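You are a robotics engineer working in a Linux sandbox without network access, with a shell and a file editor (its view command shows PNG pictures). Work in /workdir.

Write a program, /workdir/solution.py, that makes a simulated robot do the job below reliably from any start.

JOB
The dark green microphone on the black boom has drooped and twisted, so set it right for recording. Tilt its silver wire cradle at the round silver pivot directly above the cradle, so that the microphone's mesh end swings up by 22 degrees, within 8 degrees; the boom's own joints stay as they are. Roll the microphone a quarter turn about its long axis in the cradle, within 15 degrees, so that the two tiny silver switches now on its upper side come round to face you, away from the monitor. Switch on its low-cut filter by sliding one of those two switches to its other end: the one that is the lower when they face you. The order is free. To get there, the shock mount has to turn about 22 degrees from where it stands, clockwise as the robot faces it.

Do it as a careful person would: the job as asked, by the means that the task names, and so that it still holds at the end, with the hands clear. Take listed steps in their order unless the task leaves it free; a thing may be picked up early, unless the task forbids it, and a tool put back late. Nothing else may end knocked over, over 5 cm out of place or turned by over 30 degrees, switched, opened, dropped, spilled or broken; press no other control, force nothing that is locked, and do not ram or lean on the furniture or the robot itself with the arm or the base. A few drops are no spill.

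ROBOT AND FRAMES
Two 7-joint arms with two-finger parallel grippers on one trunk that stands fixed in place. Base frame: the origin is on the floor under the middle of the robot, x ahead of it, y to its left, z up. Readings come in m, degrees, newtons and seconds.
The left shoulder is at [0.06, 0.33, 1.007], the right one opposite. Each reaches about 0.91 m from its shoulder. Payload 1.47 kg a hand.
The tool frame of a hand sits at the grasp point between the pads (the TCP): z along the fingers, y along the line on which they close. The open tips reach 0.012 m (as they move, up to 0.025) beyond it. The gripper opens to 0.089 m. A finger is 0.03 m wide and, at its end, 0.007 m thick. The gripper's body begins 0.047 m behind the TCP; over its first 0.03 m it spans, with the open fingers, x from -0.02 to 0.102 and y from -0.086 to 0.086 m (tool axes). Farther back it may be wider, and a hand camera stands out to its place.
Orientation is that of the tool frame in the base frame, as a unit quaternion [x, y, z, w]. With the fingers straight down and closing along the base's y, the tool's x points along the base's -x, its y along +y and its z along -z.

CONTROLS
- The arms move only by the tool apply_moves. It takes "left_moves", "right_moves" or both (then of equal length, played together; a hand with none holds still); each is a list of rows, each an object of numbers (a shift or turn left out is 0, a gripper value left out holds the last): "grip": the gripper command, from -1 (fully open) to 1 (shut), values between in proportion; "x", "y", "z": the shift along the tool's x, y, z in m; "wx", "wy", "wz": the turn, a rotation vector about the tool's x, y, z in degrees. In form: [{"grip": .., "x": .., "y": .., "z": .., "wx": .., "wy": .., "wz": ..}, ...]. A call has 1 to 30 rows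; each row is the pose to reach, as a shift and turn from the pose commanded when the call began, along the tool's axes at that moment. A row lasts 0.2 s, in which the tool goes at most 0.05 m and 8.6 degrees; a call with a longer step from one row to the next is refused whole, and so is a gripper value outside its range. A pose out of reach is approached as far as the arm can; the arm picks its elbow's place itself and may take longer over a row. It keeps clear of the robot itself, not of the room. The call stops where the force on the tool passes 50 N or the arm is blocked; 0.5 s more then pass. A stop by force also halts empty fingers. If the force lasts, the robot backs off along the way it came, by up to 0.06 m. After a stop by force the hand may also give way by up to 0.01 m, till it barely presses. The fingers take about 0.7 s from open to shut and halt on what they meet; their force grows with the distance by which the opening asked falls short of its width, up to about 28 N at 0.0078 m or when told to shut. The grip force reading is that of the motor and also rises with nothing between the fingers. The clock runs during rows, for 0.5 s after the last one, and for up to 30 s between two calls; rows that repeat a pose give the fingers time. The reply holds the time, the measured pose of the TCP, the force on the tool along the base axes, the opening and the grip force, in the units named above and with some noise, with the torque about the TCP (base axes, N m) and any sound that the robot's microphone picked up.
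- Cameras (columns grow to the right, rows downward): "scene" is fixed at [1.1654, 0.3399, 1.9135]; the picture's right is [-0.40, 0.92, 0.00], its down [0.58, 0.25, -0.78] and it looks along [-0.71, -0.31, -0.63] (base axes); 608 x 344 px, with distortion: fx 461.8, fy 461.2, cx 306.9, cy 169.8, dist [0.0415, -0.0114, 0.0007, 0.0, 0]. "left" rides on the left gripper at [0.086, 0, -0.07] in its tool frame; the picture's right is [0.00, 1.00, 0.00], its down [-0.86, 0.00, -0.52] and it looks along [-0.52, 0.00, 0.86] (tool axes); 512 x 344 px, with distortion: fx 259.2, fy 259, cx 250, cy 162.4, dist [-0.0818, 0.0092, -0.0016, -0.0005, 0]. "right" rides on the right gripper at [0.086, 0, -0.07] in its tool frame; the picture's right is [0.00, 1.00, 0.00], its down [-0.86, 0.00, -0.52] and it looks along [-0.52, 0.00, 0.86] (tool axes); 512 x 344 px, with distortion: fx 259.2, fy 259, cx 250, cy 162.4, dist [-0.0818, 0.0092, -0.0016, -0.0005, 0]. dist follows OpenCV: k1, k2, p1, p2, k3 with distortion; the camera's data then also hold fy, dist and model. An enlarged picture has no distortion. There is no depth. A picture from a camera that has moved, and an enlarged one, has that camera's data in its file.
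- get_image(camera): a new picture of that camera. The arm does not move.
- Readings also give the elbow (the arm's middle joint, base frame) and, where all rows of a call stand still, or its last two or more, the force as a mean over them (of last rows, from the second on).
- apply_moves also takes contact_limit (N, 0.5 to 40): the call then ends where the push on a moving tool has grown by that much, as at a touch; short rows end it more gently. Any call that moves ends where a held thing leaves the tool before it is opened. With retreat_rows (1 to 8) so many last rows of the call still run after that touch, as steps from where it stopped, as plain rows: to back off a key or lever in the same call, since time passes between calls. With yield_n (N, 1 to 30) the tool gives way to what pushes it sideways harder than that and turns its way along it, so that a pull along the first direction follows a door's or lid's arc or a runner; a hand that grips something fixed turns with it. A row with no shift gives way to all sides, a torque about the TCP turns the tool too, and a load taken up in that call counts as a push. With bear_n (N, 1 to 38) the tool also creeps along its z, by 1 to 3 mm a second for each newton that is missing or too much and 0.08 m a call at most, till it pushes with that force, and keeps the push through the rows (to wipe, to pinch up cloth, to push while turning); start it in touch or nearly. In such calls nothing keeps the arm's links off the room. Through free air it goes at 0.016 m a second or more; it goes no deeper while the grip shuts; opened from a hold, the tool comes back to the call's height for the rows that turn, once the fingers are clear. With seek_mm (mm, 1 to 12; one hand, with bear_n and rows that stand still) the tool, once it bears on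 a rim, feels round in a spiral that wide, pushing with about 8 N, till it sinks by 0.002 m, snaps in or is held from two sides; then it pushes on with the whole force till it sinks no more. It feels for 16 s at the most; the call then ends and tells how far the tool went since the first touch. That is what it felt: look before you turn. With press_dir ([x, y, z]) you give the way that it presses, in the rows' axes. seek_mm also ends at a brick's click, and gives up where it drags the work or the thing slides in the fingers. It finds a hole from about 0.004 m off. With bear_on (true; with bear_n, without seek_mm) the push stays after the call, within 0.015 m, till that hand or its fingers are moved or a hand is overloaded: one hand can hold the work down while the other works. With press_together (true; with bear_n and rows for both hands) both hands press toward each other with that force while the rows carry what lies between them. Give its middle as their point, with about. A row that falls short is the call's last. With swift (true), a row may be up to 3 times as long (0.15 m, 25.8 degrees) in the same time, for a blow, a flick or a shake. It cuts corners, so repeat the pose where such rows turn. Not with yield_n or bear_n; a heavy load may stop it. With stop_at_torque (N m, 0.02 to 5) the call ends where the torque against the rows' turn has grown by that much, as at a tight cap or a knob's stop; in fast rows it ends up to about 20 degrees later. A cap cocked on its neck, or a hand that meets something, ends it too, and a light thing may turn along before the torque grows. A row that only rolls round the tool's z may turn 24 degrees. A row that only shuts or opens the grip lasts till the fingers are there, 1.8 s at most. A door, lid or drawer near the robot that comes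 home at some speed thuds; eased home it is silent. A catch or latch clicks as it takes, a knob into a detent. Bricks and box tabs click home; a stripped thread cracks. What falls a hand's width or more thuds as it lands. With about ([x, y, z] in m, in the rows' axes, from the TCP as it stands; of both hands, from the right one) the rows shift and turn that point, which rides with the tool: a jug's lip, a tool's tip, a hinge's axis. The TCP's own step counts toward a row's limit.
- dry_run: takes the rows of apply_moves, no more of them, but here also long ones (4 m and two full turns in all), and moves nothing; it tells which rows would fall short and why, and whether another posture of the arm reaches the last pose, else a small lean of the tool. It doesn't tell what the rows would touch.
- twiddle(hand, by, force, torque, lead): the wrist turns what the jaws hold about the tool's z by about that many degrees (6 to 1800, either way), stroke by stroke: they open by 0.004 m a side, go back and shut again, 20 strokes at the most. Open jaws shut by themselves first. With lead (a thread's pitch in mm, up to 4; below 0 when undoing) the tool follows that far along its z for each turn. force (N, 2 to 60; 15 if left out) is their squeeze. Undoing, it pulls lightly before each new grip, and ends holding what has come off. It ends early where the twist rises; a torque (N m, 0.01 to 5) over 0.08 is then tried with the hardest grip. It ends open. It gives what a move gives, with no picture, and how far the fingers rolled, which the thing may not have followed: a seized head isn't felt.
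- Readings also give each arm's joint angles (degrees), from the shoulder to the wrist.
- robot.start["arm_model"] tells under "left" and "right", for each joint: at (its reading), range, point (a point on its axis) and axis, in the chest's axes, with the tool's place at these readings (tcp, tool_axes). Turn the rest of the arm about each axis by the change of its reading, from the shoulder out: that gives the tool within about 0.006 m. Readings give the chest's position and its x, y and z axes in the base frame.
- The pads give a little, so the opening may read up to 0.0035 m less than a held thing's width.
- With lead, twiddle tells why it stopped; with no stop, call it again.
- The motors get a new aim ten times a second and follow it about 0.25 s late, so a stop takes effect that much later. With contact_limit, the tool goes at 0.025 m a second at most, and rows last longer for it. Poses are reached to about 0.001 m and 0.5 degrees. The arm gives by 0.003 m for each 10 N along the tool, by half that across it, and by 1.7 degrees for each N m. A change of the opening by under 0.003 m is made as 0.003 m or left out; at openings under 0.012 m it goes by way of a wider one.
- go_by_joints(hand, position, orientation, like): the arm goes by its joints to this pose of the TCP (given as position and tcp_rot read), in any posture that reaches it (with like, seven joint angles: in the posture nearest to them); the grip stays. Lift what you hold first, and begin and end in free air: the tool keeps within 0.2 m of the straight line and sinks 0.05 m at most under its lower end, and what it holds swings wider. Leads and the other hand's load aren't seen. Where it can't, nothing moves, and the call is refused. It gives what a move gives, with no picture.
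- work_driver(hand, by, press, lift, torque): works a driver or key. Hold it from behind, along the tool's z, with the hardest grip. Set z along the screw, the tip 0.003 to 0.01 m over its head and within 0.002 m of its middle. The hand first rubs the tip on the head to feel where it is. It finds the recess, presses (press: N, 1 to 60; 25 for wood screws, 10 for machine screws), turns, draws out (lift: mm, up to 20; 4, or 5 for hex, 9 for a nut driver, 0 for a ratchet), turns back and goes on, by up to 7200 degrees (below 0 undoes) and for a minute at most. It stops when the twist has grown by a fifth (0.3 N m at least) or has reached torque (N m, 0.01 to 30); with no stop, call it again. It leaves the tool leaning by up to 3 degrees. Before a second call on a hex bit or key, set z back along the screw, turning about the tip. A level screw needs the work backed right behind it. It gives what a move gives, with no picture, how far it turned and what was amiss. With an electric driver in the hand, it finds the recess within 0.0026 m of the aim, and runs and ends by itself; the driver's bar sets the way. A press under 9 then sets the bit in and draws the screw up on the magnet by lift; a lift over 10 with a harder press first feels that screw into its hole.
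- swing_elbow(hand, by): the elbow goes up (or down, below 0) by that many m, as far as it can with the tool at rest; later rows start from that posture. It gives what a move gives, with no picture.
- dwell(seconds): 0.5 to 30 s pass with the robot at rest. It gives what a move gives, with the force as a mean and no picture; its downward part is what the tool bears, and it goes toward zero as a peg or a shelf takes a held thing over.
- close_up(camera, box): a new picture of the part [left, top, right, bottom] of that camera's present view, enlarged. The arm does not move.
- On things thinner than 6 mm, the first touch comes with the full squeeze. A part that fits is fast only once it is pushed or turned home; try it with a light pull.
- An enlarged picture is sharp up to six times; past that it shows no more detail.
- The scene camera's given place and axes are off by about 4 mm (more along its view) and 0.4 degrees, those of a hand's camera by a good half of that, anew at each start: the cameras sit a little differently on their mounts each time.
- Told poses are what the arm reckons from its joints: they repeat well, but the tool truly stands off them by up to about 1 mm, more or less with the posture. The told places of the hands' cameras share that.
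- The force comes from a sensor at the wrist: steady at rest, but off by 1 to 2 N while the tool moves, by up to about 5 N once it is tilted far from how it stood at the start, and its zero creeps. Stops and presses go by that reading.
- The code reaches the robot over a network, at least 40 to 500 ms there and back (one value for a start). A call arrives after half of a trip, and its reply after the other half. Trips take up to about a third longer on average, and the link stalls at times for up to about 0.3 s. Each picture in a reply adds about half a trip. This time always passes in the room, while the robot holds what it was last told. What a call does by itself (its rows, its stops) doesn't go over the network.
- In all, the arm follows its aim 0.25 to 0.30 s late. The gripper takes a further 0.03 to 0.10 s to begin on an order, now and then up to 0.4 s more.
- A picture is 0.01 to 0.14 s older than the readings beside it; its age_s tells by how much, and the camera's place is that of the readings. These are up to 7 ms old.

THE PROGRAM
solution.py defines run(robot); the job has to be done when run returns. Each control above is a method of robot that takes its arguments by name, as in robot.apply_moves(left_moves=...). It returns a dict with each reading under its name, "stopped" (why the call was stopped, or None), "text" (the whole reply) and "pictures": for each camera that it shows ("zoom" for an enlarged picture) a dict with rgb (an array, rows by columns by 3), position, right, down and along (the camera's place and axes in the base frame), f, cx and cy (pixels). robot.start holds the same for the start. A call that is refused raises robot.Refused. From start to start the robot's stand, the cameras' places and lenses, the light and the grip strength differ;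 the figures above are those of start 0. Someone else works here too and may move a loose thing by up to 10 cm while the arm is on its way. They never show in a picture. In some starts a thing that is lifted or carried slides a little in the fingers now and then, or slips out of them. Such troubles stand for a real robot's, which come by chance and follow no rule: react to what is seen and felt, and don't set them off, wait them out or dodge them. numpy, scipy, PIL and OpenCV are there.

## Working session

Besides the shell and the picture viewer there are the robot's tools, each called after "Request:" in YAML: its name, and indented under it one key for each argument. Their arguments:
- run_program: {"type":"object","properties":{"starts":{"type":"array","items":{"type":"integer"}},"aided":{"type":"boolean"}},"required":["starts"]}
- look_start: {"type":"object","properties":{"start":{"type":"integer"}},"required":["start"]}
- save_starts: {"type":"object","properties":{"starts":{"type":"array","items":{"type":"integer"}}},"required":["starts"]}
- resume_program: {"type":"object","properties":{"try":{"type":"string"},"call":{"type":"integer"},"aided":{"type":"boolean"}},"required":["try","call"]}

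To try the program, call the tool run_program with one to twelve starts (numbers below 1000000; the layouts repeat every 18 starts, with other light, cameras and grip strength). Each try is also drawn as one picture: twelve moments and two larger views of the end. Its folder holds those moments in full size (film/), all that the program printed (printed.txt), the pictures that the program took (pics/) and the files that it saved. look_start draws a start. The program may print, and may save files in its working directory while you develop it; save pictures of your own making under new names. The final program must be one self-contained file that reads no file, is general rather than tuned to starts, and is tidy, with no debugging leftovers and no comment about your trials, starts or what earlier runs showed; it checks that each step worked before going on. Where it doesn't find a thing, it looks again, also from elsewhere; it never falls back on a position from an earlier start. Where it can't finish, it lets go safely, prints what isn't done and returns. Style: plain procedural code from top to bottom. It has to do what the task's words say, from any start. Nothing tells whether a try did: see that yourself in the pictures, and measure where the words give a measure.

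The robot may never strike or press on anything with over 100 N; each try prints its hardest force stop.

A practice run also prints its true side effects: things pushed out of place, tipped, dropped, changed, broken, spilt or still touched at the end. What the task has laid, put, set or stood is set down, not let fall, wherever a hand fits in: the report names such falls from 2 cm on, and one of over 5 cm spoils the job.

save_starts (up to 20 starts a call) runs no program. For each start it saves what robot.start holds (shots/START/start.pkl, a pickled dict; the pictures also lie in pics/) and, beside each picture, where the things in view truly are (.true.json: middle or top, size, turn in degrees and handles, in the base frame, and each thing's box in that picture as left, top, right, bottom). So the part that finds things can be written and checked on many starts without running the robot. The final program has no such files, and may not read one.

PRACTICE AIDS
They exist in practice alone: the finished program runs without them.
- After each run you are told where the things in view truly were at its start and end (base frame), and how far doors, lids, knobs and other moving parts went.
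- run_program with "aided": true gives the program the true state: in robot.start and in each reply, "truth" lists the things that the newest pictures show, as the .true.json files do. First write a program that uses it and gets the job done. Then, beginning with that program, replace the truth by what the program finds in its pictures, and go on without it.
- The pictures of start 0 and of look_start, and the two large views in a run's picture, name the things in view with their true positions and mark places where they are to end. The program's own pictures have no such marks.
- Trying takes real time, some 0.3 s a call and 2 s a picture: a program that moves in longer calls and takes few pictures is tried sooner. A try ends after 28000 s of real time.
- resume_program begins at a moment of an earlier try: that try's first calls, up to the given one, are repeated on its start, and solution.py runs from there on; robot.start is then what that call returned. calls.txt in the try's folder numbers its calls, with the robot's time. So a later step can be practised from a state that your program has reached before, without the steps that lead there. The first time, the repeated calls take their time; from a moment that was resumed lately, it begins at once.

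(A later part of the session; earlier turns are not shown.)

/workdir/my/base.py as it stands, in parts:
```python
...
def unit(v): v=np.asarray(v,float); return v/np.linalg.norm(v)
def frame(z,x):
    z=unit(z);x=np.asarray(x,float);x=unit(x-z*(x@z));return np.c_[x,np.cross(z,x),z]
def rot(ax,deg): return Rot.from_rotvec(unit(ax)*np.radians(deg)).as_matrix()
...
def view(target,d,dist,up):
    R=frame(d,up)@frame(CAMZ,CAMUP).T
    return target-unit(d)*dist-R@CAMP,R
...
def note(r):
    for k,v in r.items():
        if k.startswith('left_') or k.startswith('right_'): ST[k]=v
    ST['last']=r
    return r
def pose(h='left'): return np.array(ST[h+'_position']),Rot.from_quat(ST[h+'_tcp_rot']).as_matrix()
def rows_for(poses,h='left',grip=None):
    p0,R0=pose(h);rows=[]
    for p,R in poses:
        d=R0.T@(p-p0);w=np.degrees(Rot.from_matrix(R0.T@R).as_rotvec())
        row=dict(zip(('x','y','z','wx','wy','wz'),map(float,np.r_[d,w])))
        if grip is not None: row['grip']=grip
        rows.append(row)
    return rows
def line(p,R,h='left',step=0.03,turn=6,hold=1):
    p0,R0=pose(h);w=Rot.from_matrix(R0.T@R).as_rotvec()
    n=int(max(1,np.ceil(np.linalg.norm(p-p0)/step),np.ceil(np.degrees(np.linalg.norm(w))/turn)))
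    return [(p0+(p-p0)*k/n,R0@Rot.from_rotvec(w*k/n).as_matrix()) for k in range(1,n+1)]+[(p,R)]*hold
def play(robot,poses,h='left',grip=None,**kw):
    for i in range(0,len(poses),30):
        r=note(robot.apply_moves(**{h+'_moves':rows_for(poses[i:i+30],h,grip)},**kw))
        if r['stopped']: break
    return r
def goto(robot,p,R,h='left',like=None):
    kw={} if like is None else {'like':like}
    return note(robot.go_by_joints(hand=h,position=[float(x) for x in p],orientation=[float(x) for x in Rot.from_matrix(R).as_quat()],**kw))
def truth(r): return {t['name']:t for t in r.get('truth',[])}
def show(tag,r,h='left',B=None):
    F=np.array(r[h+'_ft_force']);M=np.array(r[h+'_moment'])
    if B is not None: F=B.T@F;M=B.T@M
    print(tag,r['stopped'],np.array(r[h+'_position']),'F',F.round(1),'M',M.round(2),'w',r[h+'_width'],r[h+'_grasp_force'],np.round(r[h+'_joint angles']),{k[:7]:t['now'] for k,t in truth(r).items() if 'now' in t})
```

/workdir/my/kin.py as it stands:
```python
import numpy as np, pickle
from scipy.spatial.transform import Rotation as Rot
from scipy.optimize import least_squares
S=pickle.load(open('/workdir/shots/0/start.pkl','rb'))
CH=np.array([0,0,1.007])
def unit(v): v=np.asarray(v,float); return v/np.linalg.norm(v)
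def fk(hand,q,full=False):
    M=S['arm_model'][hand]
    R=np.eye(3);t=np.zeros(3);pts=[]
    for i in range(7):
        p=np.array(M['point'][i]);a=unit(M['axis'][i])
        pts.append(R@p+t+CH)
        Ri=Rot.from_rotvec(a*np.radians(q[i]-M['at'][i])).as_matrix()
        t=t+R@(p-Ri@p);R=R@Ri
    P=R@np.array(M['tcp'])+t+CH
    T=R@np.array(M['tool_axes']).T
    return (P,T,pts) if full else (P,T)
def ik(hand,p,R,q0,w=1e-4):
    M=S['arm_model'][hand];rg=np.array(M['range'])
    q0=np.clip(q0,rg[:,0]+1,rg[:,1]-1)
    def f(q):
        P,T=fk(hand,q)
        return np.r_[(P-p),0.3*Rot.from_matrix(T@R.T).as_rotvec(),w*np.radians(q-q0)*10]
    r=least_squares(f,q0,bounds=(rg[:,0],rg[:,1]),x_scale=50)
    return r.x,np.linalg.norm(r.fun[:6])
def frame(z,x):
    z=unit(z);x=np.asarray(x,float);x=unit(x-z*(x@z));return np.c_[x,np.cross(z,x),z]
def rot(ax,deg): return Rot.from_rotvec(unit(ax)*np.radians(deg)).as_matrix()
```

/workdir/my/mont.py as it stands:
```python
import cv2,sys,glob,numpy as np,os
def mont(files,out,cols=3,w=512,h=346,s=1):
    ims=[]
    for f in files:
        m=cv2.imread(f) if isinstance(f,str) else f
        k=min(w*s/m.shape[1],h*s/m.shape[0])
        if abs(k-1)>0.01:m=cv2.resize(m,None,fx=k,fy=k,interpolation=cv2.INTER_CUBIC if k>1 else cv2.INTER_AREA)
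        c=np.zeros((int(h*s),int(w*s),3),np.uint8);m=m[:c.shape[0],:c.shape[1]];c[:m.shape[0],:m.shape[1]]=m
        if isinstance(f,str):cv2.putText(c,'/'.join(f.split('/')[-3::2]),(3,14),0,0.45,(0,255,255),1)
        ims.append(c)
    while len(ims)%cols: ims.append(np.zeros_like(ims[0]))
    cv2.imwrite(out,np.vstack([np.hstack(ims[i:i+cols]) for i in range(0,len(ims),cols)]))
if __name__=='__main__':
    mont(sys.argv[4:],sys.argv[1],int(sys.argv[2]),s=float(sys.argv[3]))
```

```bash
cd /workdir; grep -E "^(goto|in|grip|roll|tilt|open|back) |\['" runs/004_start0/printed.txt | cut -c1-260; ls runs/004_start0/pics/*.png | wc -l;  ls runs/004_start0/pics/ | grep png | tr '\n' ' '
```

```text
goto None [0.6814 0.0453 1.2641] F [ 0.6 -0.6  0.1] M [-0.02 -0.01 -0.1 ] w 0.0888 0.1 [  6.  16.  13.  71.  34.  54. 118.] {'shock m': 22.0, 'microph': 90.0, 'boom he': -0.0, 'upper b': 0.0}
in None [ 0.733  -0.0357  1.1912] F [ 0.5 -0.5  0.4] M [ 0.02 -0.01 -0.08] w 0.0888 0.0 [ 12.  32.  17.  61.  25.  44. 123.] {'shock m': 22.0, 'microph': 90.0, 'boom he': -0.0, 'upper b': 0.0, 'lower b': 0.0}
grip None [ 0.7328 -0.0359  1.1912] F [ 0.4 -0.5  0.4] M [ 0.18 -0.19 -0.08] w 0.0448 27.6 [ 12.  32.  17.  61.  25.  44. 123.] {'shock m': 22.0, 'microph': 89.7, 'boom he': -0.0, 'upper b': 0.0, 'lower b': 0.0}
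roll None [ 0.7332 -0.036   1.1912] F [ 1.  -0.5  0.3] M [-0.06  0.21 -0.19] w 0.0448 27.6 [ 16.  27.  14.  70.  22.  33. 127.] {'shock m': 22.0, 'microph': 82.4, 'boom he': -0.0, 'upper b': 0.0, 'lower b': 0.0}
roll None [ 0.7332 -0.0361  1.1913] F [ 1.4 -0.6  0.6] M [ 0.09 -0.12 -0.18] w 0.0448 27.8 [ 20.  25.   9.  76.  17.  24. 134.] {'shock m': 22.0, 'microph': 75.5, 'boom he': -0.0, 'upper b': 0.0, 'lower b': -0.0}
roll None [ 0.7334 -0.036   1.1913] F [ 1.  -0.9 -0.1] M [ 0.09  0.02 -0.15] w 0.0448 27.3 [ 28.  23.   0.  81.   8.  15. 144.] {'shock m': 22.0, 'microph': 68.1, 'boom he': -0.0, 'upper b': 0.0, 'lower b': -0.0}
roll None [ 0.7334 -0.0359  1.1913] F [ 1.7 -1.2 -0.2] M [ 0.04 -0.14 -0.16] w 0.0448 27.8 [ 40.  23. -14.  84.  -2.   9. 159.] {'shock m': 22.0, 'microph': 61.1, 'boom he': -0.0, 'upper b': 0.1, 'lower b': -0.1}
roll None [ 0.7338 -0.0353  1.1912] F [ 2.8 -0.7  0.4] M [ 0.1  -0.21 -0.16] w 0.0448 27.9 [ 57.  26. -36.  86.  -8.   5. 173.] {'shock m': 22.0, 'microph': 53.7, 'boom he': -0.0, 'upper b': 0.1, 'lower b': -0.1}
roll None [ 0.7332 -0.0357  1.1913] F [ 3.  -0.1  1. ] M [ 0.05 -0.22 -0.17] w 0.0448 27.6 [ 74.  36. -59.  87.   1.   3. 176.] {'shock m': 22.0, 'microph': 46.0, 'boom he': -0.1, 'upper b': 0.1, 'lower b': -0.2}
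tilt None [ 0.731  -0.0252  1.1953] F [ 1.8 -3.4 -2.8] M [ 0.43  0.07 -0.15] w 0.0448 27.5 [ 75.  34. -60.  88.   4.   6. 168.] {'shock m': 18.1, 'microph': 46.8, 'boom he': -0.0, 'upper b': 0.3, 'lower b': -0.2}
tilt None [ 0.7301 -0.012   1.2004] F [ 0.6 -4.2 -2. ] M [ 0.51  0.05 -0.19] w 0.0448 27.5 [ 76.  33. -61.  88.   7.   9. 160.] {'shock m': 13.0, 'microph': 47.0, 'boom he': 0.0, 'upper b': 0.3}
tilt None [0.7294 0.0015 1.2068] F [ 1.2 -4.4 -2.5] M [ 0.5   0.15 -0.24] w 0.0448 28.7 [ 76.  31. -61.  88.   4.  12. 155.] {'shock m': 7.7, 'microph': 47.2, 'boom he': 0.0, 'upper b': 0.3}
tilt None [0.7287 0.0133 1.2145] F [ 0.5 -4.4 -2.9] M [ 0.68  0.21 -0.22] w 0.0448 28.3 [ 76.  30. -62.  87.   2.  15. 151.] {'shock m': 2.9, 'microph': 47.2, 'boom he': 0.1, 'upper b': 0.4}
open None [0.7288 0.0137 1.2148] F [ 2.3 -0.1  0.7] M [ 0.01 -0.14 -0.13] w 0.0888 0.0 [ 76.  30. -62.  87.   2.  15. 152.] {'shock m': 2.9, 'microph': 47.2, 'boom he': 0.1, 'upper b': 0.4}
back None [0.638  0.0267 1.2554] F [ 2.2 -0.3  0.7] M [ 0.01 -0.12 -0.16] w 0.0888 0.0 [115.  23. -96. 102.  -8.  18. 157.] {'shock m': 2.9, 'microph': 47.2, 'boom he': 0.1, 'upper b': 0.4}
3
000_left.png 000_right.png 000_scene.png 
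```

View /workdir/runs/004_start0/film.png

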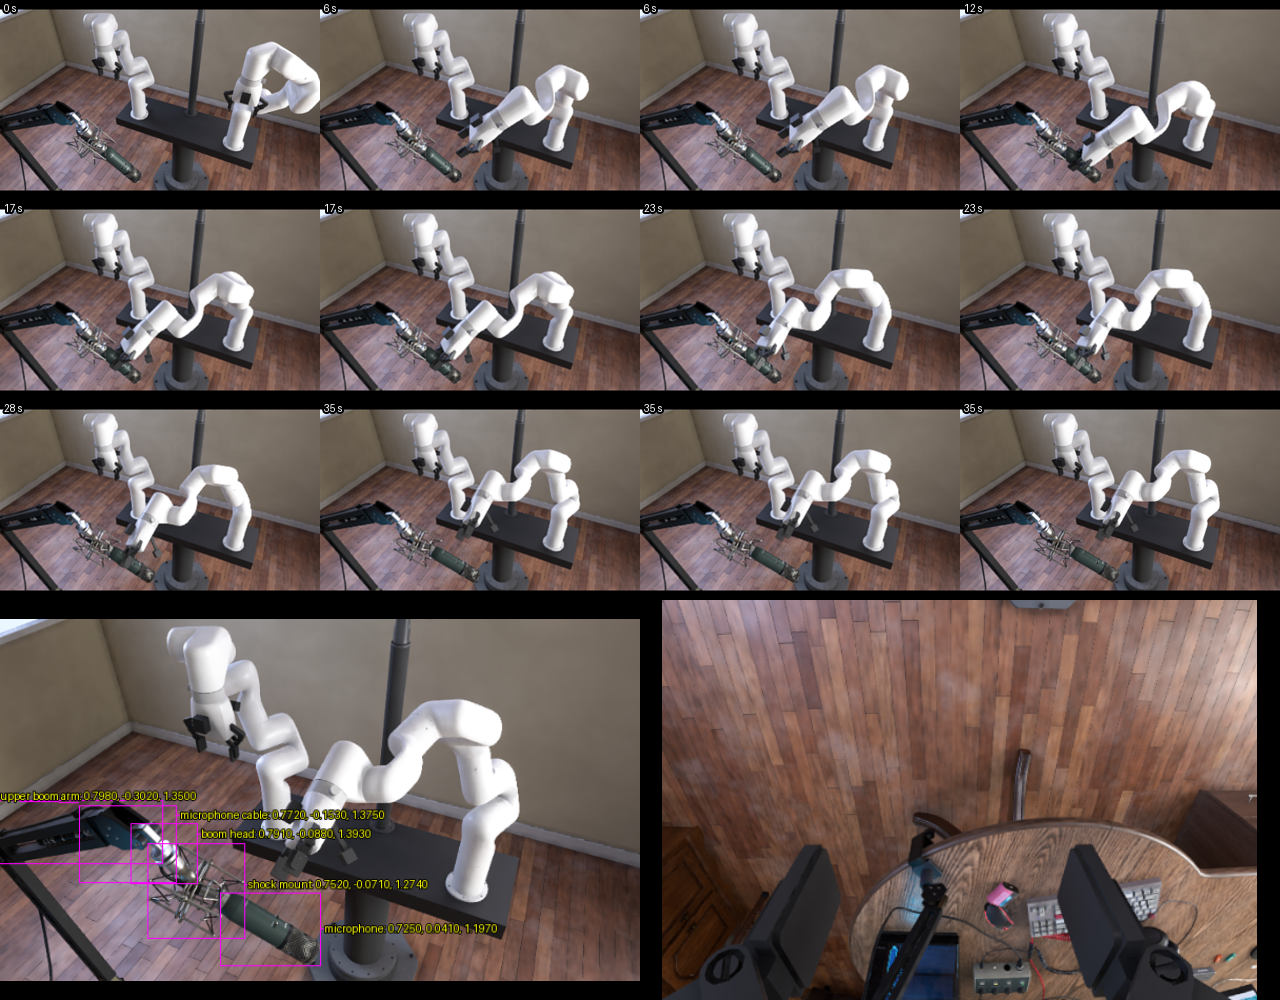

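```bash
cd /workdir/my; grep -n "\[\]" ../runs/004_start0/printed.txt | head -3; cat > ik2.py <<'EOF'
from kin import *
np.set_printoptions(precision=0,suppress=True,linewidth=150)
a=unit([-0.98,-0.14,0.15]);m=unit([-0.15,0.6,-0.78]);u=unit(np.cross(m,a));u*=np.sign(u[2])
for off in ([0,0,0],[-.05,-.05,0]):
  Q=np.array([0.742,-0.071,1.237])+off
  for th in (0,4,8,12,16,20):
    R0=rot(m,-th)@frame(-u,m);z=R0[:,2]
    for d in (0.05,0.08):
      q,e=ik('left',Q+0.092*m-d*z,R0,np.array([6,16,13,71,34,54,118.]),1e-5)
      print(th,d,q,'%.4f'%e,end='   ')
    print()
EOF
python3 ik2.py
cat > e2.py <<'EOF'
def run(robot):
    note(robot.start);T=truth(robot.start)
    mic=T['microphone'];sm=T['shock mount']
    a=unit(sm['axis']);m=unit(mic['axis']);Q=np.array(mic['pivot']);P=np.array(sm['pivot'])
    u=unit(np.cross(m,a));u*=np.sign(u[2]);f=np.cross(u,m);f*=np.sign(f@a)
    B=np.c_[f,u,m]
    log=[]
    def shot(h,box=None):
        r=robot.get_image(camera=h) if box is None else robot.close_up(camera=h,box=box)
        log.append(r['pictures']);return r
    show('goto',goto(robot,*view(Q,-unit(a+[0,-0.1,0.15]),0.30,[0,0,1]),h='right'),h='right')
    shot('right');shot('right',[150,20,350,160])
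    S=Q+0.092*m
    show('goto',goto(robot,*view(S+0.03*u,-unit(a+[0,-0.1,0.0]),0.22,[0,0,1]),h='right'),h='right')
    shot('right');shot('right',[200,128,300,196])
    th=16
    R0=rot(m,-th)@frame(-u,m);z=R0[:,2];y=R0[:,1]*np.sign(-R0[:,1]@f)
    show('goto',goto(robot,S-0.12*z,R0,like=[20,5,0,90,40,40,115]),B=B)
    shot('left')
    show('shut',play(robot,[pose()]*6,grip=1),B=B)
    shot('left');shot('left',[200,150,300,218])
    C=S-0.025*m
    show('in',play(robot,line(C-0.06*z,R0,hold=3)),B=R0)
    shot('right',[200,128,300,196])
    r=play(robot,line(C-0.04*z,R0,step=0.001,hold=0),contact_limit=1.5);show('touch',r,B=R0);print(r['text'])
    print('radial',(C-pose()[0])@z)
    shot('right',[200,128,300,196])
    r=note(robot.dwell(seconds=0.6));show('dw',r,B=R0)
    for k in range(6):
        p,R=pose()
        show('up',play(robot,[(p-0.0005*z,R)]*3),B=R0);print('radial',(C-pose()[0])@z)
    pickle.dump(log,open('log.pkl','wb'))
EOF
cat base.py e2.py > ../solution.py
```

```text
21:chest axes: [[1.0, -0.0001, 0.0], [0.0001, 1.0, 0.0], [0.0, 0.0, 1.0]] [] 1.3275256156921387
0 0.05 [ -1.  57.  57.  23.  -0.  84. 126.] 0.0218   0 0.08 [ -3.  55.  58.  23.  -0.  86. 126.] 0.0258   
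4 0.05 [  0.  56.  54.  23.  -0.  82. 126.] 0.0087   4 0.08 [ -2.  54.  56.  23.  -0.  84. 126.] 0.0114   
8 0.05 [  6.  44.  17.  36.  34.  76. 118.] 0.0000   8 0.08 [  4.  44.  18.  33.  34.  80. 118.] 0.0000   
12 0.05 [  5.  35.  16.  51.  35.  67. 115.] 0.0000   12 0.08 [  3.  33.  16.  51.  36.  70. 115.] 0.0000   
16 0.05 [  5.  29.  15.  61.  36.  60. 114.] 0.0000   16 0.08 [  3.  27.  15.  62.  37.  63. 113.] 0.0000   
20 0.05 [  6.  25.  15.  68.  36.  53. 114.] 0.0000   20 0.08 [  4.  22.  15.  70.  38.  56. 113.] 0.0000   
0 0.05 [  8.  44.  19.  37.  35.  80. 120.] 0.0000   0 0.08 [  7.  46.  20.  30.  34.  85. 121.] 0.0000   
4 0.05 [  7.  35.  18.  51.  37.  72. 117.] 0.0000   4 0.08 [  5.  34.  18.  50.  37.  75. 117.] 0.0000   
8 0.05 [  8.  29.  18.  61.  37.  65. 116.] 0.0000   8 0.08 [  5.  27.  17.  60.  38.  68. 116.] 0.0000   
12 0.05 [  8.  24.  17.  68.  37.  58. 115.] 0.0000   12 0.08 [  6.  22.  17.  68.  38.  61. 115.] 0.0000   
16 0.05 [  9.  21.  17.  74.  37.  52. 116.] 0.0000   16 0.08 [  7.  17.  16.  75.  38.  55. 115.] 0.0000   
20 0.05 [ 11.  17.  16.  79.  36.  46. 117.] 0.0000   20 0.08 [  9.  14.  15.  81.  38.  49. 116.] 0.0000   
```

Request:
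run_program:
  starts: [0]
  aided: true

```text
start 0: the program ran to its end; ended at 37 s after 22 calls; force stops 0; side effects: none; picture: runs/005_start0/film.png
truly, at the start (base frame, m): shock mount middle [0.755, -0.095, 1.276], turned to 22.0 degrees (shut -25.0, open 25.0); microphone middle [0.728, -0.016, 1.165], turned to 90.0 degrees (shut -90.0, open 90.0)
truly, at the end (base frame, m): shock mount middle [0.755, -0.095, 1.276], turned to 22.0 degrees (shut -25.0, open 25.0); microphone middle [0.728, -0.016, 1.165], turned to 90.0 degrees (shut -90.0, open 90.0); low cut switch middle [0.724, 0.001, 1.183], slid to -0.003 (shut -0.003, open 0.003); pad switch middle [0.744, -0.001, 1.178], slid to -0.003 (shut -0.003, open 0.003); boom head middle [0.791, -0.089, 1.39], turned to -0.0 degrees (shut -25.0, open 25.0); microphone cable middle [0.773, -0.153, 1.386]; upper boom arm middle [0.798, -0.303, 1.348], turned to -0.0 degrees (shut -40.0, open 60.0)
truly, parts that move: shock mount turns from -25 (shut) to 25 (open) degrees: 22 at the start, 22 to 22 on the way, 22 at the end; microphone turns from -90 (shut) to 90 (open) degrees: 90 at the start, 90 to 90 on the way, 90 at the end; boom head turns from -25 (shut) to 25 (open) degrees: -0 at the start, -0 to -0 on the way, -0 at the end; upper boom arm turns from -40 (shut) to 60 (open) degrees: 0 at the start, 0 to 0 on the way, -0 at the end; low cut switch slides from -3 (shut) to 3 (open) mm: -3 at the start, -3 to -3 on the way, -3 at the end; pad switch slides from -3 (shut) to 3 (open) mm: -3 at the start, -3 to -3 on the way, -3 at the end
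e: 22.9
left_joint angles: [9.9, 33.8, 11.7, 50.8, 35.2, 63.6, 117.8]
left_elbow: [0.2612, 0.284, 1.222]
right_position: [0.611, -0.021, 1.1641]
right_tcp_rot: [0.552, 0.066, 0.825, -0.1]
right_ft_force: [5.9, 0.0, -3.3]
right_moment: [0.11, -0.77, 0.2]
right_width: 0.0888
right_grasp_force: 0.0
right_joint angles: [27.3, 3.3, 8.8, 126.7, -157.6, 65.9, 161.1]
right_elbow: [0.117, -0.291, 1.2962]
left joints allow a turn about the tool's z of: [310.0, -60.0]
chest position: [0.0, 0.0, 1.007]
chest axes: [[1.0, 0.0, 0.0], [0.0, 1.0, 0.0], [0.0, 0.0, 1.0]]
stopped in row 16 (left hand): the force on the tool changed by as much as was asked; the commanded pose now lies on the row's line, as far along as the tool got
radial 0.04670560985382926
dw None [0.7184 0.0035 1.2134] F [ 0.6 -0.7  0.5] M [-0.09 -0.07  0.01] w 0.0 22.4 [ 10.  34.  12.  51.  35.  64. 118.] {'shock m': 22.0, 'microph': 90.0, 'low cut': -0.003, 'pad swi': -0.003, 'boom he': -0.0, 'upper b': -0.0}
up None [0.7184 0.0035 1.2134] F [ 0.6 -0.6  0.4] M [-0.08 -0.08 -0.  ] w 0.0 22.7 [ 10.  34.  12.  51.  35.  64. 118.] {'shock m': 22.0, 'microph': 90.0, 'low cut': -0.003, 'pad swi': -0.003, 'boom he': -0.0, 'upper b': -0.0}
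radial 0.04670560985382926
up None [0.7181 0.0044 1.2144] F [ 0.6 -0.6  0.4] M [-0.08 -0.08 -0.  ] w 0.0 22.7 [ 10.  34.  12.  51.  35.  64. 118.] {'shock m': 22.0, 'microph': 90.0, 'low cut': -0.003, 'pad swi': -0.003, 'boom he': -0.0, 'upper b': -0.0}
radial 0.04806818161654431
up None [0.7182 0.0044 1.2143] F [ 0.7 -0.6  0.6] M [-0.08 -0.08 -0.  ] w 0.0 22.3 [ 10.  34.  12.  51.  35.  64. 118.] {'shock m': 22.0, 'microph': 90.0, 'low cut': -0.003, 'pad swi': -0.003, 'boom he': -0.0, 'upper b': -0.0}
radial 0.04797729769454509
up None [0.7182 0.0044 1.2143] F [ 0.8 -0.8  0.4] M [-0.09 -0.08 -0.  ] w 0.0 21.9 [ 10.  34.  12.  51.  35.  64. 118.] {'shock m': 22.0, 'microph': 90.0, 'low cut': -0.003, 'pad swi': -0.003, 'boom he': -0.0, 'upper b': -0.0}
radial 0.04797729769454509
up None [0.7173 0.0054 1.2154] F [ 0.6 -0.8  0.5] M [-0.1  -0.06 -0.  ] w 0.0 22.9 [ 10.  34.  12.  51.  35.  64. 118.] {'shock m': 22.0, 'microph': 90.0, 'low cut': -0.003, 'pad swi': -0.003, 'boom he': -0.0, 'upper b': -0.0}
radial 0.0496492916062167
up None [0.7173 0.0054 1.2155] F [ 0.5 -0.8  0.4] M [-0.1  -0.06 -0.  ] w 0.0 22.9 [ 10.  34.  12.  51.  35.  64. 118.] {'shock m': 22.0, 'microph': 90.0, 'low cut': -0.003, 'pad swi': -0.003, 'boom he': -0.0, 'upper b': -0.0}
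radial 0.049711077230141065
```

```bash
cd /workdir; grep -E "^(goto|in|shut|touch) " runs/005_start0/printed.txt | cut -c1-200; python3 my/mont.py my/a.png 3 1.2 $(ls runs/005_start0/pics/*.png | tail -n +4)
```

```text
goto None [ 0.5495 -0.118   1.2571] F [ 5.6  0.1 -3. ] M [ 0.11 -0.63  0.18] w 0.0888 0.0 [  43.  -26.  -14.  133. -156.   38.  150.] {'shock m': 22.0, 'microph': 90.0, 'boom he': -0.0, 'upper b': 0.0
goto None [ 0.611  -0.0212  1.1642] F [ 5.9  0.1 -3.2] M [ 0.11 -0.76  0.18] w 0.0888 0.0 [  27.    3.    9.  127. -158.   66.  161.] {'shock m': 22.0, 'microph': 90.0, 'boom he': -0.0, 'upper b': 0.0
goto None [0.6933 0.0718 1.2388] F [ 0.2 -0.4  0.6] M [ 0.07 -0.02 -0.03] w 0.0888 0.0 [  2.  24.  12.  61.  40.  68. 112.] {'shock m': 22.0, 'microph': 90.0, 'low cut': -0.003, 'boom he': -0.0, 'uppe
shut None [0.6932 0.0717 1.239 ] F [ 0.1 -0.5  0.5] M [ 0.06 -0.02 -0.03] w 0.0 22.7 [  2.  24.  12.  61.  40.  68. 112.] {'shock m': 22.0, 'microph': 90.0, 'low cut': -0.003, 'pad swi': -0.003, 'boom
in None [0.7142 0.0136 1.2216] F [ 0.6 -0.4  0.6] M [-0.04 -0.09 -0.01] w 0.0 22.8 [  9.  32.  12.  52.  36.  65. 118.] {'shock m': 22.0, 'microph': 90.0, 'low cut': -0.003, 'pad swi': -0.003, 'boom h
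touch stopped in row 16 (left hand): the force on the tool changed by as much as was asked; the commanded pose now lies on the row's line, as far along as the tool got [0.7184 0.0035 1.2134] F [ 0.5 -
```

View /workdir/my/a.png

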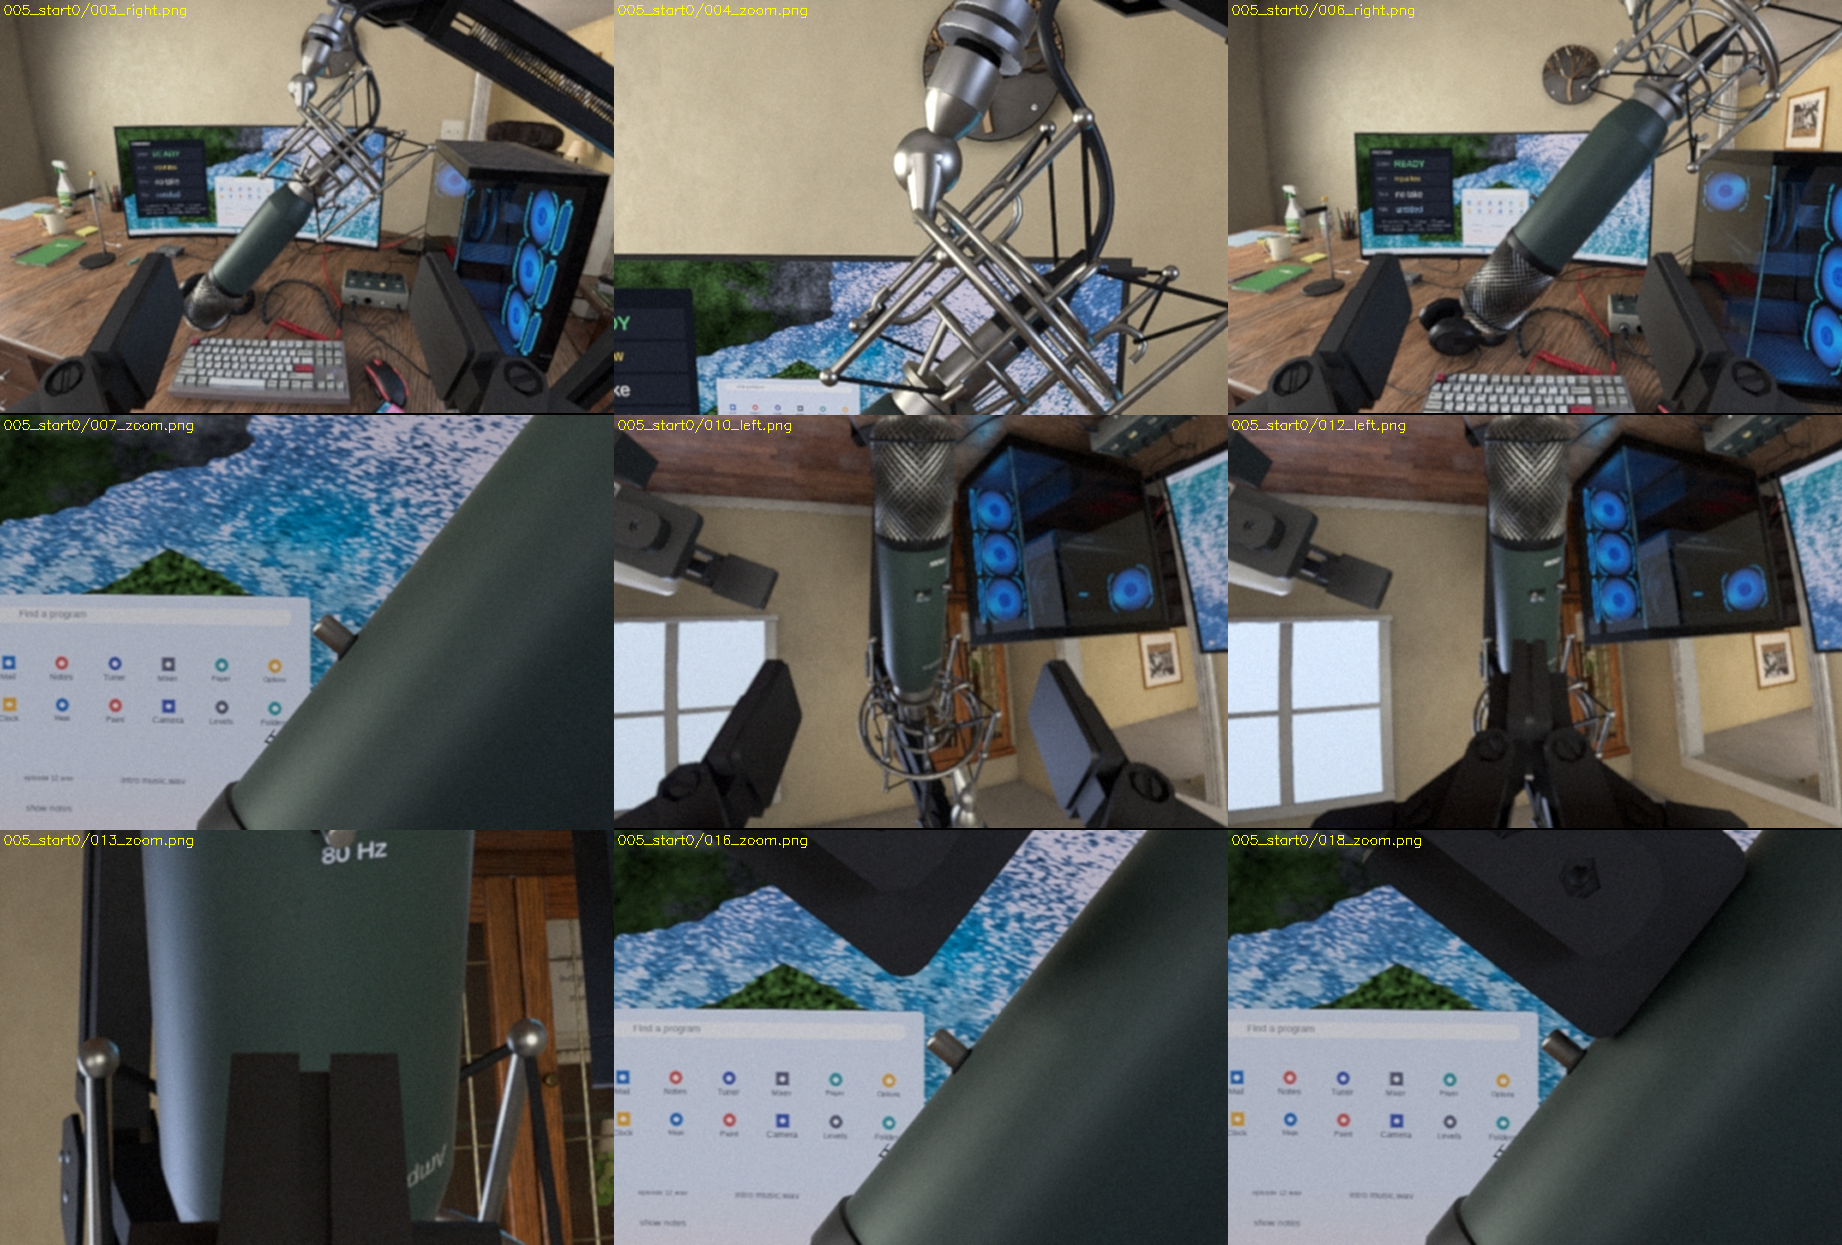

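```bash
cd /workdir/my; cat > e3.py <<'EOF'
def run(robot):
    note(robot.start);T=truth(robot.start)
    mic=T['microphone'];sm=T['shock mount']
    a=unit(sm['axis']);m=unit(mic['axis']);Q=np.array(mic['pivot']);P=np.array(sm['pivot'])
    u=unit(np.cross(m,a));u*=np.sign(u[2]);f=np.cross(u,m);f*=np.sign(f@a)
    B=np.c_[f,u,m]
    S=Q+0.092*m
    th=14
    R0=rot(m,-th)@frame(-u,m);z=R0[:,2];y=R0[:,1]*np.sign(-R0[:,1]@f)
    def st(tag,r):
        r2=note(robot.dwell(seconds=0.6))
        print(tag,(r['stopped'] or '')[:18],(R0.T@(pose()[0]-S)*1000).round(1),(R0.T@np.array(r2['left_mean force'])).round(2),{k[:7]:t['now'] for k,t in truth(r).items() if 'now' in t},[l for l in r['text'].split('\n') if 'sound' in l or 'click' in l or 'hear' in l])
    st('goto',goto(robot,S-0.12*z,R0,like=[20,5,0,90,40,40,115]))
    play(robot,[pose()]*6,grip=1)
    C=S-0.025*m
    st('in',play(robot,line(C-0.056*z,R0,hold=2)))
    r=play(robot,line(C-0.04*z,R0,step=0.001,hold=0),contact_limit=1.5);st('touch',r)
    d=(C-pose()[0])@z
    st('up',play(robot,line(C-0.06*z,R0,hold=0)))
    st('over',play(robot,line(S-0.06*z-0.012*y,R0)))
    st('down',play(robot,line(S-(d+0.001)*z-0.012*y,R0,step=0.005,hold=2)))
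    for k in range(10):
        p,R=pose()
        r=play(robot,[(p+0.0015*y,R)]*2);st('push',r)
        if k==6: robot.close_up(camera='left',box=[200,130,300,198])
    print(r['text'])
    p,R=pose()
    st('back',play(robot,line(p-0.004*y,R)))
    st('back',play(robot,line(S-0.1*z,R0)))
    robot.close_up(camera='left',box=[200,110,300,178])
EOF
cat base.py e3.py > ../solution.py
```

```text
(no output)
```

Request:
run_program:
  starts: [0]
  aided: true

```text
start 0: the program ran to its end; ended at 58 s after 39 calls; force stops 0; side effects: none; picture: runs/006_start0/film.png
truly, at the start (base frame, m): shock mount middle [0.755, -0.095, 1.276], turned to 22.0 degrees (shut -25.0, open 25.0); microphone middle [0.728, -0.016, 1.165], turned to 90.0 degrees (shut -90.0, open 90.0)
truly, at the end (base frame, m): shock mount middle [0.762, -0.094, 1.277], turned to 22.1 degrees (shut -25.0, open 25.0); microphone middle [0.736, -0.015, 1.165], turned to 90.0 degrees (shut -90.0, open 90.0); low cut switch middle [0.733, 0.002, 1.183], slid to -0.003 (shut -0.003, open 0.003); pad switch middle [0.753, -0.001, 1.178], slid to -0.003 (shut -0.003, open 0.003); boom head middle [0.798, -0.089, 1.391], turned to -0.1 degrees (shut -25.0, open 25.0); microphone cable middle [0.778, -0.153, 1.386]; upper boom arm middle [0.8, -0.303, 1.348], turned to 0.0 degrees (shut -40.0, open 60.0)
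truly, parts that move: shock mount turns from -25 (shut) to 25 (open) degrees: 22 at the start, 22 to 22.1 on the way, 22.1 at the end; microphone turns from -90 (shut) to 90 (open) degrees: 90 at the start, 90 to 90 on the way, 90 at the end; boom head turns from -25 (shut) to 25 (open) degrees: -0 at the start, -0.1 to -0 on the way, -0.1 at the end; upper boom arm turns from -40 (shut) to 60 (open) degrees: 0 at the start, 0 to 0 on the way, 0 at the end; low cut switch slides from -3 (shut) to 3 (open) mm: -3 at the start, -3 to -3 on the way, -3 at the end; pad switch slides from -3 (shut) to 3 (open) mm: -3 at the start, -3 to -3 on the way, -3 at the end
 -0.  -59.9] [ 0.65 -0.54  0.42] {'shock m': 22.0, 'microph': 90.0, 'boom he': -0.0, 'upper b': 0.0} []
over  [  0.5 -12.1 -59.9] [ 0.44 -0.76  0.57] {'shock m': 22.0, 'microph': 90.0, 'boom he': -0.0, 'upper b': 0.0} []
down  [ -0.3 -12.2 -47.5] [ 0.48 -0.47  0.85] {'shock m': 22.0, 'microph': 90.0, 'boom he': -0.0, 'upper b': 0.0} []
push  [ -0.2 -10.4 -47.9] [ 0.45 -0.63  0.78] {'shock m': 22.0, 'microph': 90.0, 'boom he': -0.0, 'upper b': 0.0} []
push  [ -0.3  -9.  -47.9] [ 0.25 -0.57  0.49] {'shock m': 22.0, 'microph': 90.0, 'boom he': -0.0, 'upper b': 0.0} []
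push  [ -0.2  -7.8 -48.2] [ 0.38 -0.45  0.29] {'shock m': 22.0, 'microph': 90.0, 'boom he': -0.0, 'upper b': 0.0} []
push  [ -0.2  -6.1 -47.8] [ 0.23 -1.25  0.47] {'shock m': 22.0, 'microph': 90.0, 'boom he': -0.0, 'upper b': 0.0} []
push  [  0.2  -5.  -48.3] [ 0.25 -1.26  0.65] {'shock m': 22.0, 'microph': 90.0, 'boom he': -0.0, 'upper b': 0.0} []
push  [ -0.4  -3.4 -47.9] [ 0.37 -1.23  0.51] {'shock m': 22.0, 'microph': 90.0, 'boom he': -0.1, 'upper b': 0.0} []
push  [ -0.1  -1.5 -47.8] [ 0.55 -0.53  0.43] {'shock m': 22.1, 'microph': 90.0, 'boom he': -0.1, 'upper b': 0.0} []
push  [ -0.3  -0.2 -47.9] [ 0.27 -1.05  0.5 ] {'shock m': 22.1, 'microph': 90.0, 'boom he': -0.1, 'upper b': 0.0} []
push  [  0.    1.5 -48.2] [ 0.58 -1.25  0.6 ] {'shock m': 22.1, 'microph': 90.0, 'boom he': -0.1, 'upper b': 0.0} []
push  [ -0.2   2.8 -48.2] [ 0.5  -0.49  0.56] {'shock m': 22.1, 'microph': 90.0, 'boom he': -0.1, 'upper b': 0.0} []
clock: 50.5
left_position: [0.7183, 0.0207, 1.1952]
left_tcp_rot: [0.544, 0.715, -0.245, 0.364]
left_ft_force: [-1.0, -0.6, -0.7]
left_moment: [-0.06, -0.06, 0.05]
left_width: 0.0
left_grasp_force: 22.7
left_joint angles: [6.6, 32.9, 13.2, 54.8, 37.9, 64.3, 113.1]
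left_elbow: [0.2589, 0.2951, 1.2249]
right_position: [0.3269, -0.3304, 1.2291]
right_tcp_rot: [0.0, 1.0, 0.0, 0.0]
right_ft_force: [0.1, 0.0, 0.1]
right_moment: [0.01, 0.02, 0.0]
right_width: 0.0888
right_grasp_force: 0.0
right_joint angles: [60.4, -40.2, -28.5, 99.2, -20.1, 116.1, -151.3]
right_elbow: [0.0062, -0.476, 1.2598]
left joints allow a turn about the tool's z of: [310.0, -60.0]
chest position: [0.0, 0.0, 1.007]
chest axes: [[1.0, 0.0, 0.0], [0.0, 1.0, 0.0], [0.0, 0.0, 1.0]]
back  [ -0.6  -1.1 -47.8] [ 0.53 -0.37  0.32] {'shock m': 22.1, 'microph': 90.0, 'boom he': -0.1, 'upper b': 0.0} []
back  [   0.1   -0.  -100.5] [ 0.46 -0.41  0.23] {'shock m': 22.1, 'microph': 90.0, 'boom he': -0.1, 'upper b': 0.0} []
```

```bash
cd /workdir; grep -E "^(goto|in|up|over|down|push|touch|back) " runs/006_start0/printed.txt | cut -c1-220;  python3 my/mont.py my/a.png 2 1.2 $(ls runs/006_start0/pics/*.png | tail -n +4)
```

```text
goto  [   0.    -0.  -119.9] [ 0.26 -0.38  0.64] {'shock m': 22.0, 'microph': 90.0, 'boom he': -0.0, 'upper b': 0.0} []
in  [-25.5  -0.1 -56.5] [ 0.41 -0.56  0.52] {'shock m': 22.0, 'microph': 90.0, 'boom he': -0.0, 'upper b': 0.0} []
touch stopped in row 12  [-24.7  -0.2 -46.9] [ 0.5  -0.35  0.55] {'shock m': 22.0, 'microph': 90.0, 'boom he': -0.0, 'upper b': 0.0} []
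up  [-25.3  -0.  -59.9] [ 0.65 -0.54  0.42] {'shock m': 22.0, 'microph': 90.0, 'boom he': -0.0, 'upper b': 0.0} []
over  [  0.5 -12.1 -59.9] [ 0.44 -0.76  0.57] {'shock m': 22.0, 'microph': 90.0, 'boom he': -0.0, 'upper b': 0.0} []
down  [ -0.3 -12.2 -47.5] [ 0.48 -0.47  0.85] {'shock m': 22.0, 'microph': 90.0, 'boom he': -0.0, 'upper b': 0.0} []
push  [ -0.2 -10.4 -47.9] [ 0.45 -0.63  0.78] {'shock m': 22.0, 'microph': 90.0, 'boom he': -0.0, 'upper b': 0.0} []
push  [ -0.3  -9.  -47.9] [ 0.25 -0.57  0.49] {'shock m': 22.0, 'microph': 90.0, 'boom he': -0.0, 'upper b': 0.0} []
push  [ -0.2  -7.8 -48.2] [ 0.38 -0.45  0.29] {'shock m': 22.0, 'microph': 90.0, 'boom he': -0.0, 'upper b': 0.0} []
push  [ -0.2  -6.1 -47.8] [ 0.23 -1.25  0.47] {'shock m': 22.0, 'microph': 90.0, 'boom he': -0.0, 'upper b': 0.0} []
push  [  0.2  -5.  -48.3] [ 0.25 -1.26  0.65] {'shock m': 22.0, 'microph': 90.0, 'boom he': -0.0, 'upper b': 0.0} []
push  [ -0.4  -3.4 -47.9] [ 0.37 -1.23  0.51] {'shock m': 22.0, 'microph': 90.0, 'boom he': -0.1, 'upper b': 0.0} []
push  [ -0.1  -1.5 -47.8] [ 0.55 -0.53  0.43] {'shock m': 22.1, 'microph': 90.0, 'boom he': -0.1, 'upper b': 0.0} []
push  [ -0.3  -0.2 -47.9] [ 0.27 -1.05  0.5 ] {'shock m': 22.1, 'microph': 90.0, 'boom he': -0.1, 'upper b': 0.0} []
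push  [  0.    1.5 -48.2] [ 0.58 -1.25  0.6 ] {'shock m': 22.1, 'microph': 90.0, 'boom he': -0.1, 'upper b': 0.0} []
push  [ -0.2   2.8 -48.2] [ 0.5  -0.49  0.56] {'shock m': 22.1, 'microph': 90.0, 'boom he': -0.1, 'upper b': 0.0} []
back  [ -0.6  -1.1 -47.8] [ 0.53 -0.37  0.32] {'shock m': 22.1, 'microph': 90.0, 'boom he': -0.1, 'upper b': 0.0} []
back  [   0.1   -0.  -100.5] [ 0.46 -0.41  0.23] {'shock m': 22.1, 'microph': 90.0, 'boom he': -0.1, 'upper b': 0.0} []
```

View /workdir/my/a.png

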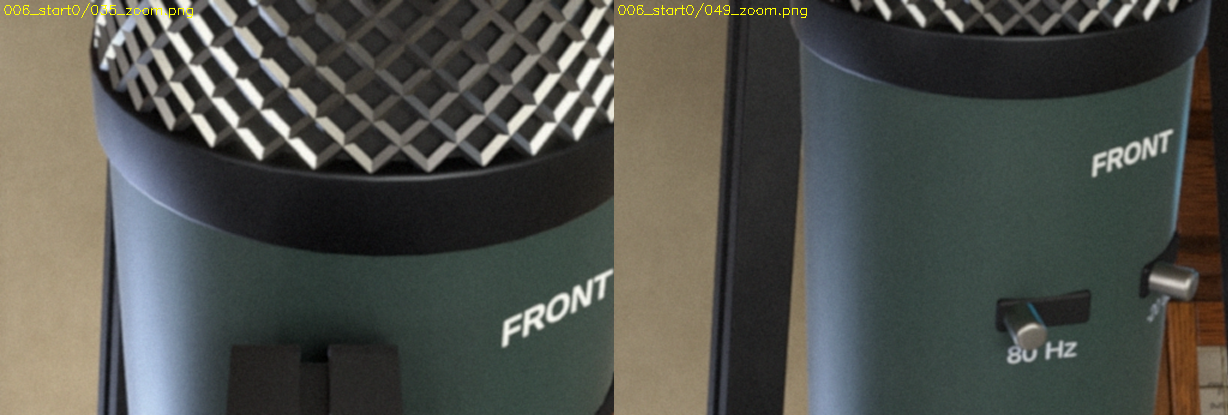

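```bash
cd /workdir/my; cat ../runs/005_start0/pics/003_right.json ../runs/005_start0/pics/004_zoom.json; echo; cat > e4.py <<'EOF'
def run(robot):
    note(robot.start);T=truth(robot.start)
    mic=T['microphone'];sm=T['shock mount']
    a=unit(sm['axis']);m=unit(mic['axis']);Q=np.array(mic['pivot']);P=np.array(sm['pivot'])
    u=unit(np.cross(m,a));u*=np.sign(u[2]);f=np.cross(u,m);f*=np.sign(f@a)
    B=np.c_[f,u,m]
    G=Q+0.058*m
    R0=rot(m,-18)@frame(-u,m);z=R0[:,2]
    show('goto',goto(robot,G-0.12*z,R0,like=[20,5,0,90,40,40,115]),B=B)
    show('in',play(robot,line(G,R0,hold=3)),B=B)
    for stroke in range(2):
        show('grip',play(robot,[pose()]*2,grip=1),B=B)
        p,R=pose()
        show('roll',play(robot,[(p,rot(m,-j*46/12)@R) for j in list(range(1,13))+[12]]),B=B)
        if stroke==1:
            p,R=pose()
            show('tilt',play(robot,[(P+rot(a,-j*22/12)@(p-P),rot(a,-j*22/12-min(j,2)*1.0)@R) for j in list(range(1,13))+[12]]),B=B)
        show('open',play(robot,[pose()]*2,grip=-1),B=B)
        if stroke==0:
            show('ret',play(robot,line(G,R0)),B=B)
    p,R=pose()
    show('back',play(robot,line(p-0.12*R[:,2],R)),B=B)
    r=robot.get_image(camera='left')
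    T=truth(r);print(T['microphone'],T['low cut switch'],T['pad switch'],T['shock mount'])
    m=unit(T['microphone']['axis']);Q=np.array(T['microphone']['pivot']);y=unit(T['low cut switch']['axis']);n=np.cross(y,m);n*=-np.sign(n[0])
    S=Q+0.092*m
    R1=frame(-n,m)
    print(robot.dry_run(left_moves=rows_for([(S+0.12*n,R1),(S+0.045*n,R1)]))['text'])
EOF
cat base.py e4.py > ../solution.py
```

```text
{"position": [0.462, -0.1393, 1.3224], "right": [0.2387, -0.9711, 0.0004], "down": [-0.2763, -0.0683, -0.9587], "along": [0.9309, 0.2287, -0.2847], "f": 259.2, "cx": 250.0, "cy": 162.4, "fy": 259.0, "dist": [-0.0818, 0.0092, -0.0016, -0.0005, 0], "model": "radial", "age_s": 0.047}{"position": [0.462, -0.1394, 1.3226], "right": [0.2386, -0.9712, 0.0004], "down": [-0.2761, -0.0682, -0.9588], "along": [0.9311, 0.2286, -0.2844], "f": 616.6, "cx": 255.7, "cy": 351.1, "age_s": 0.023}
```

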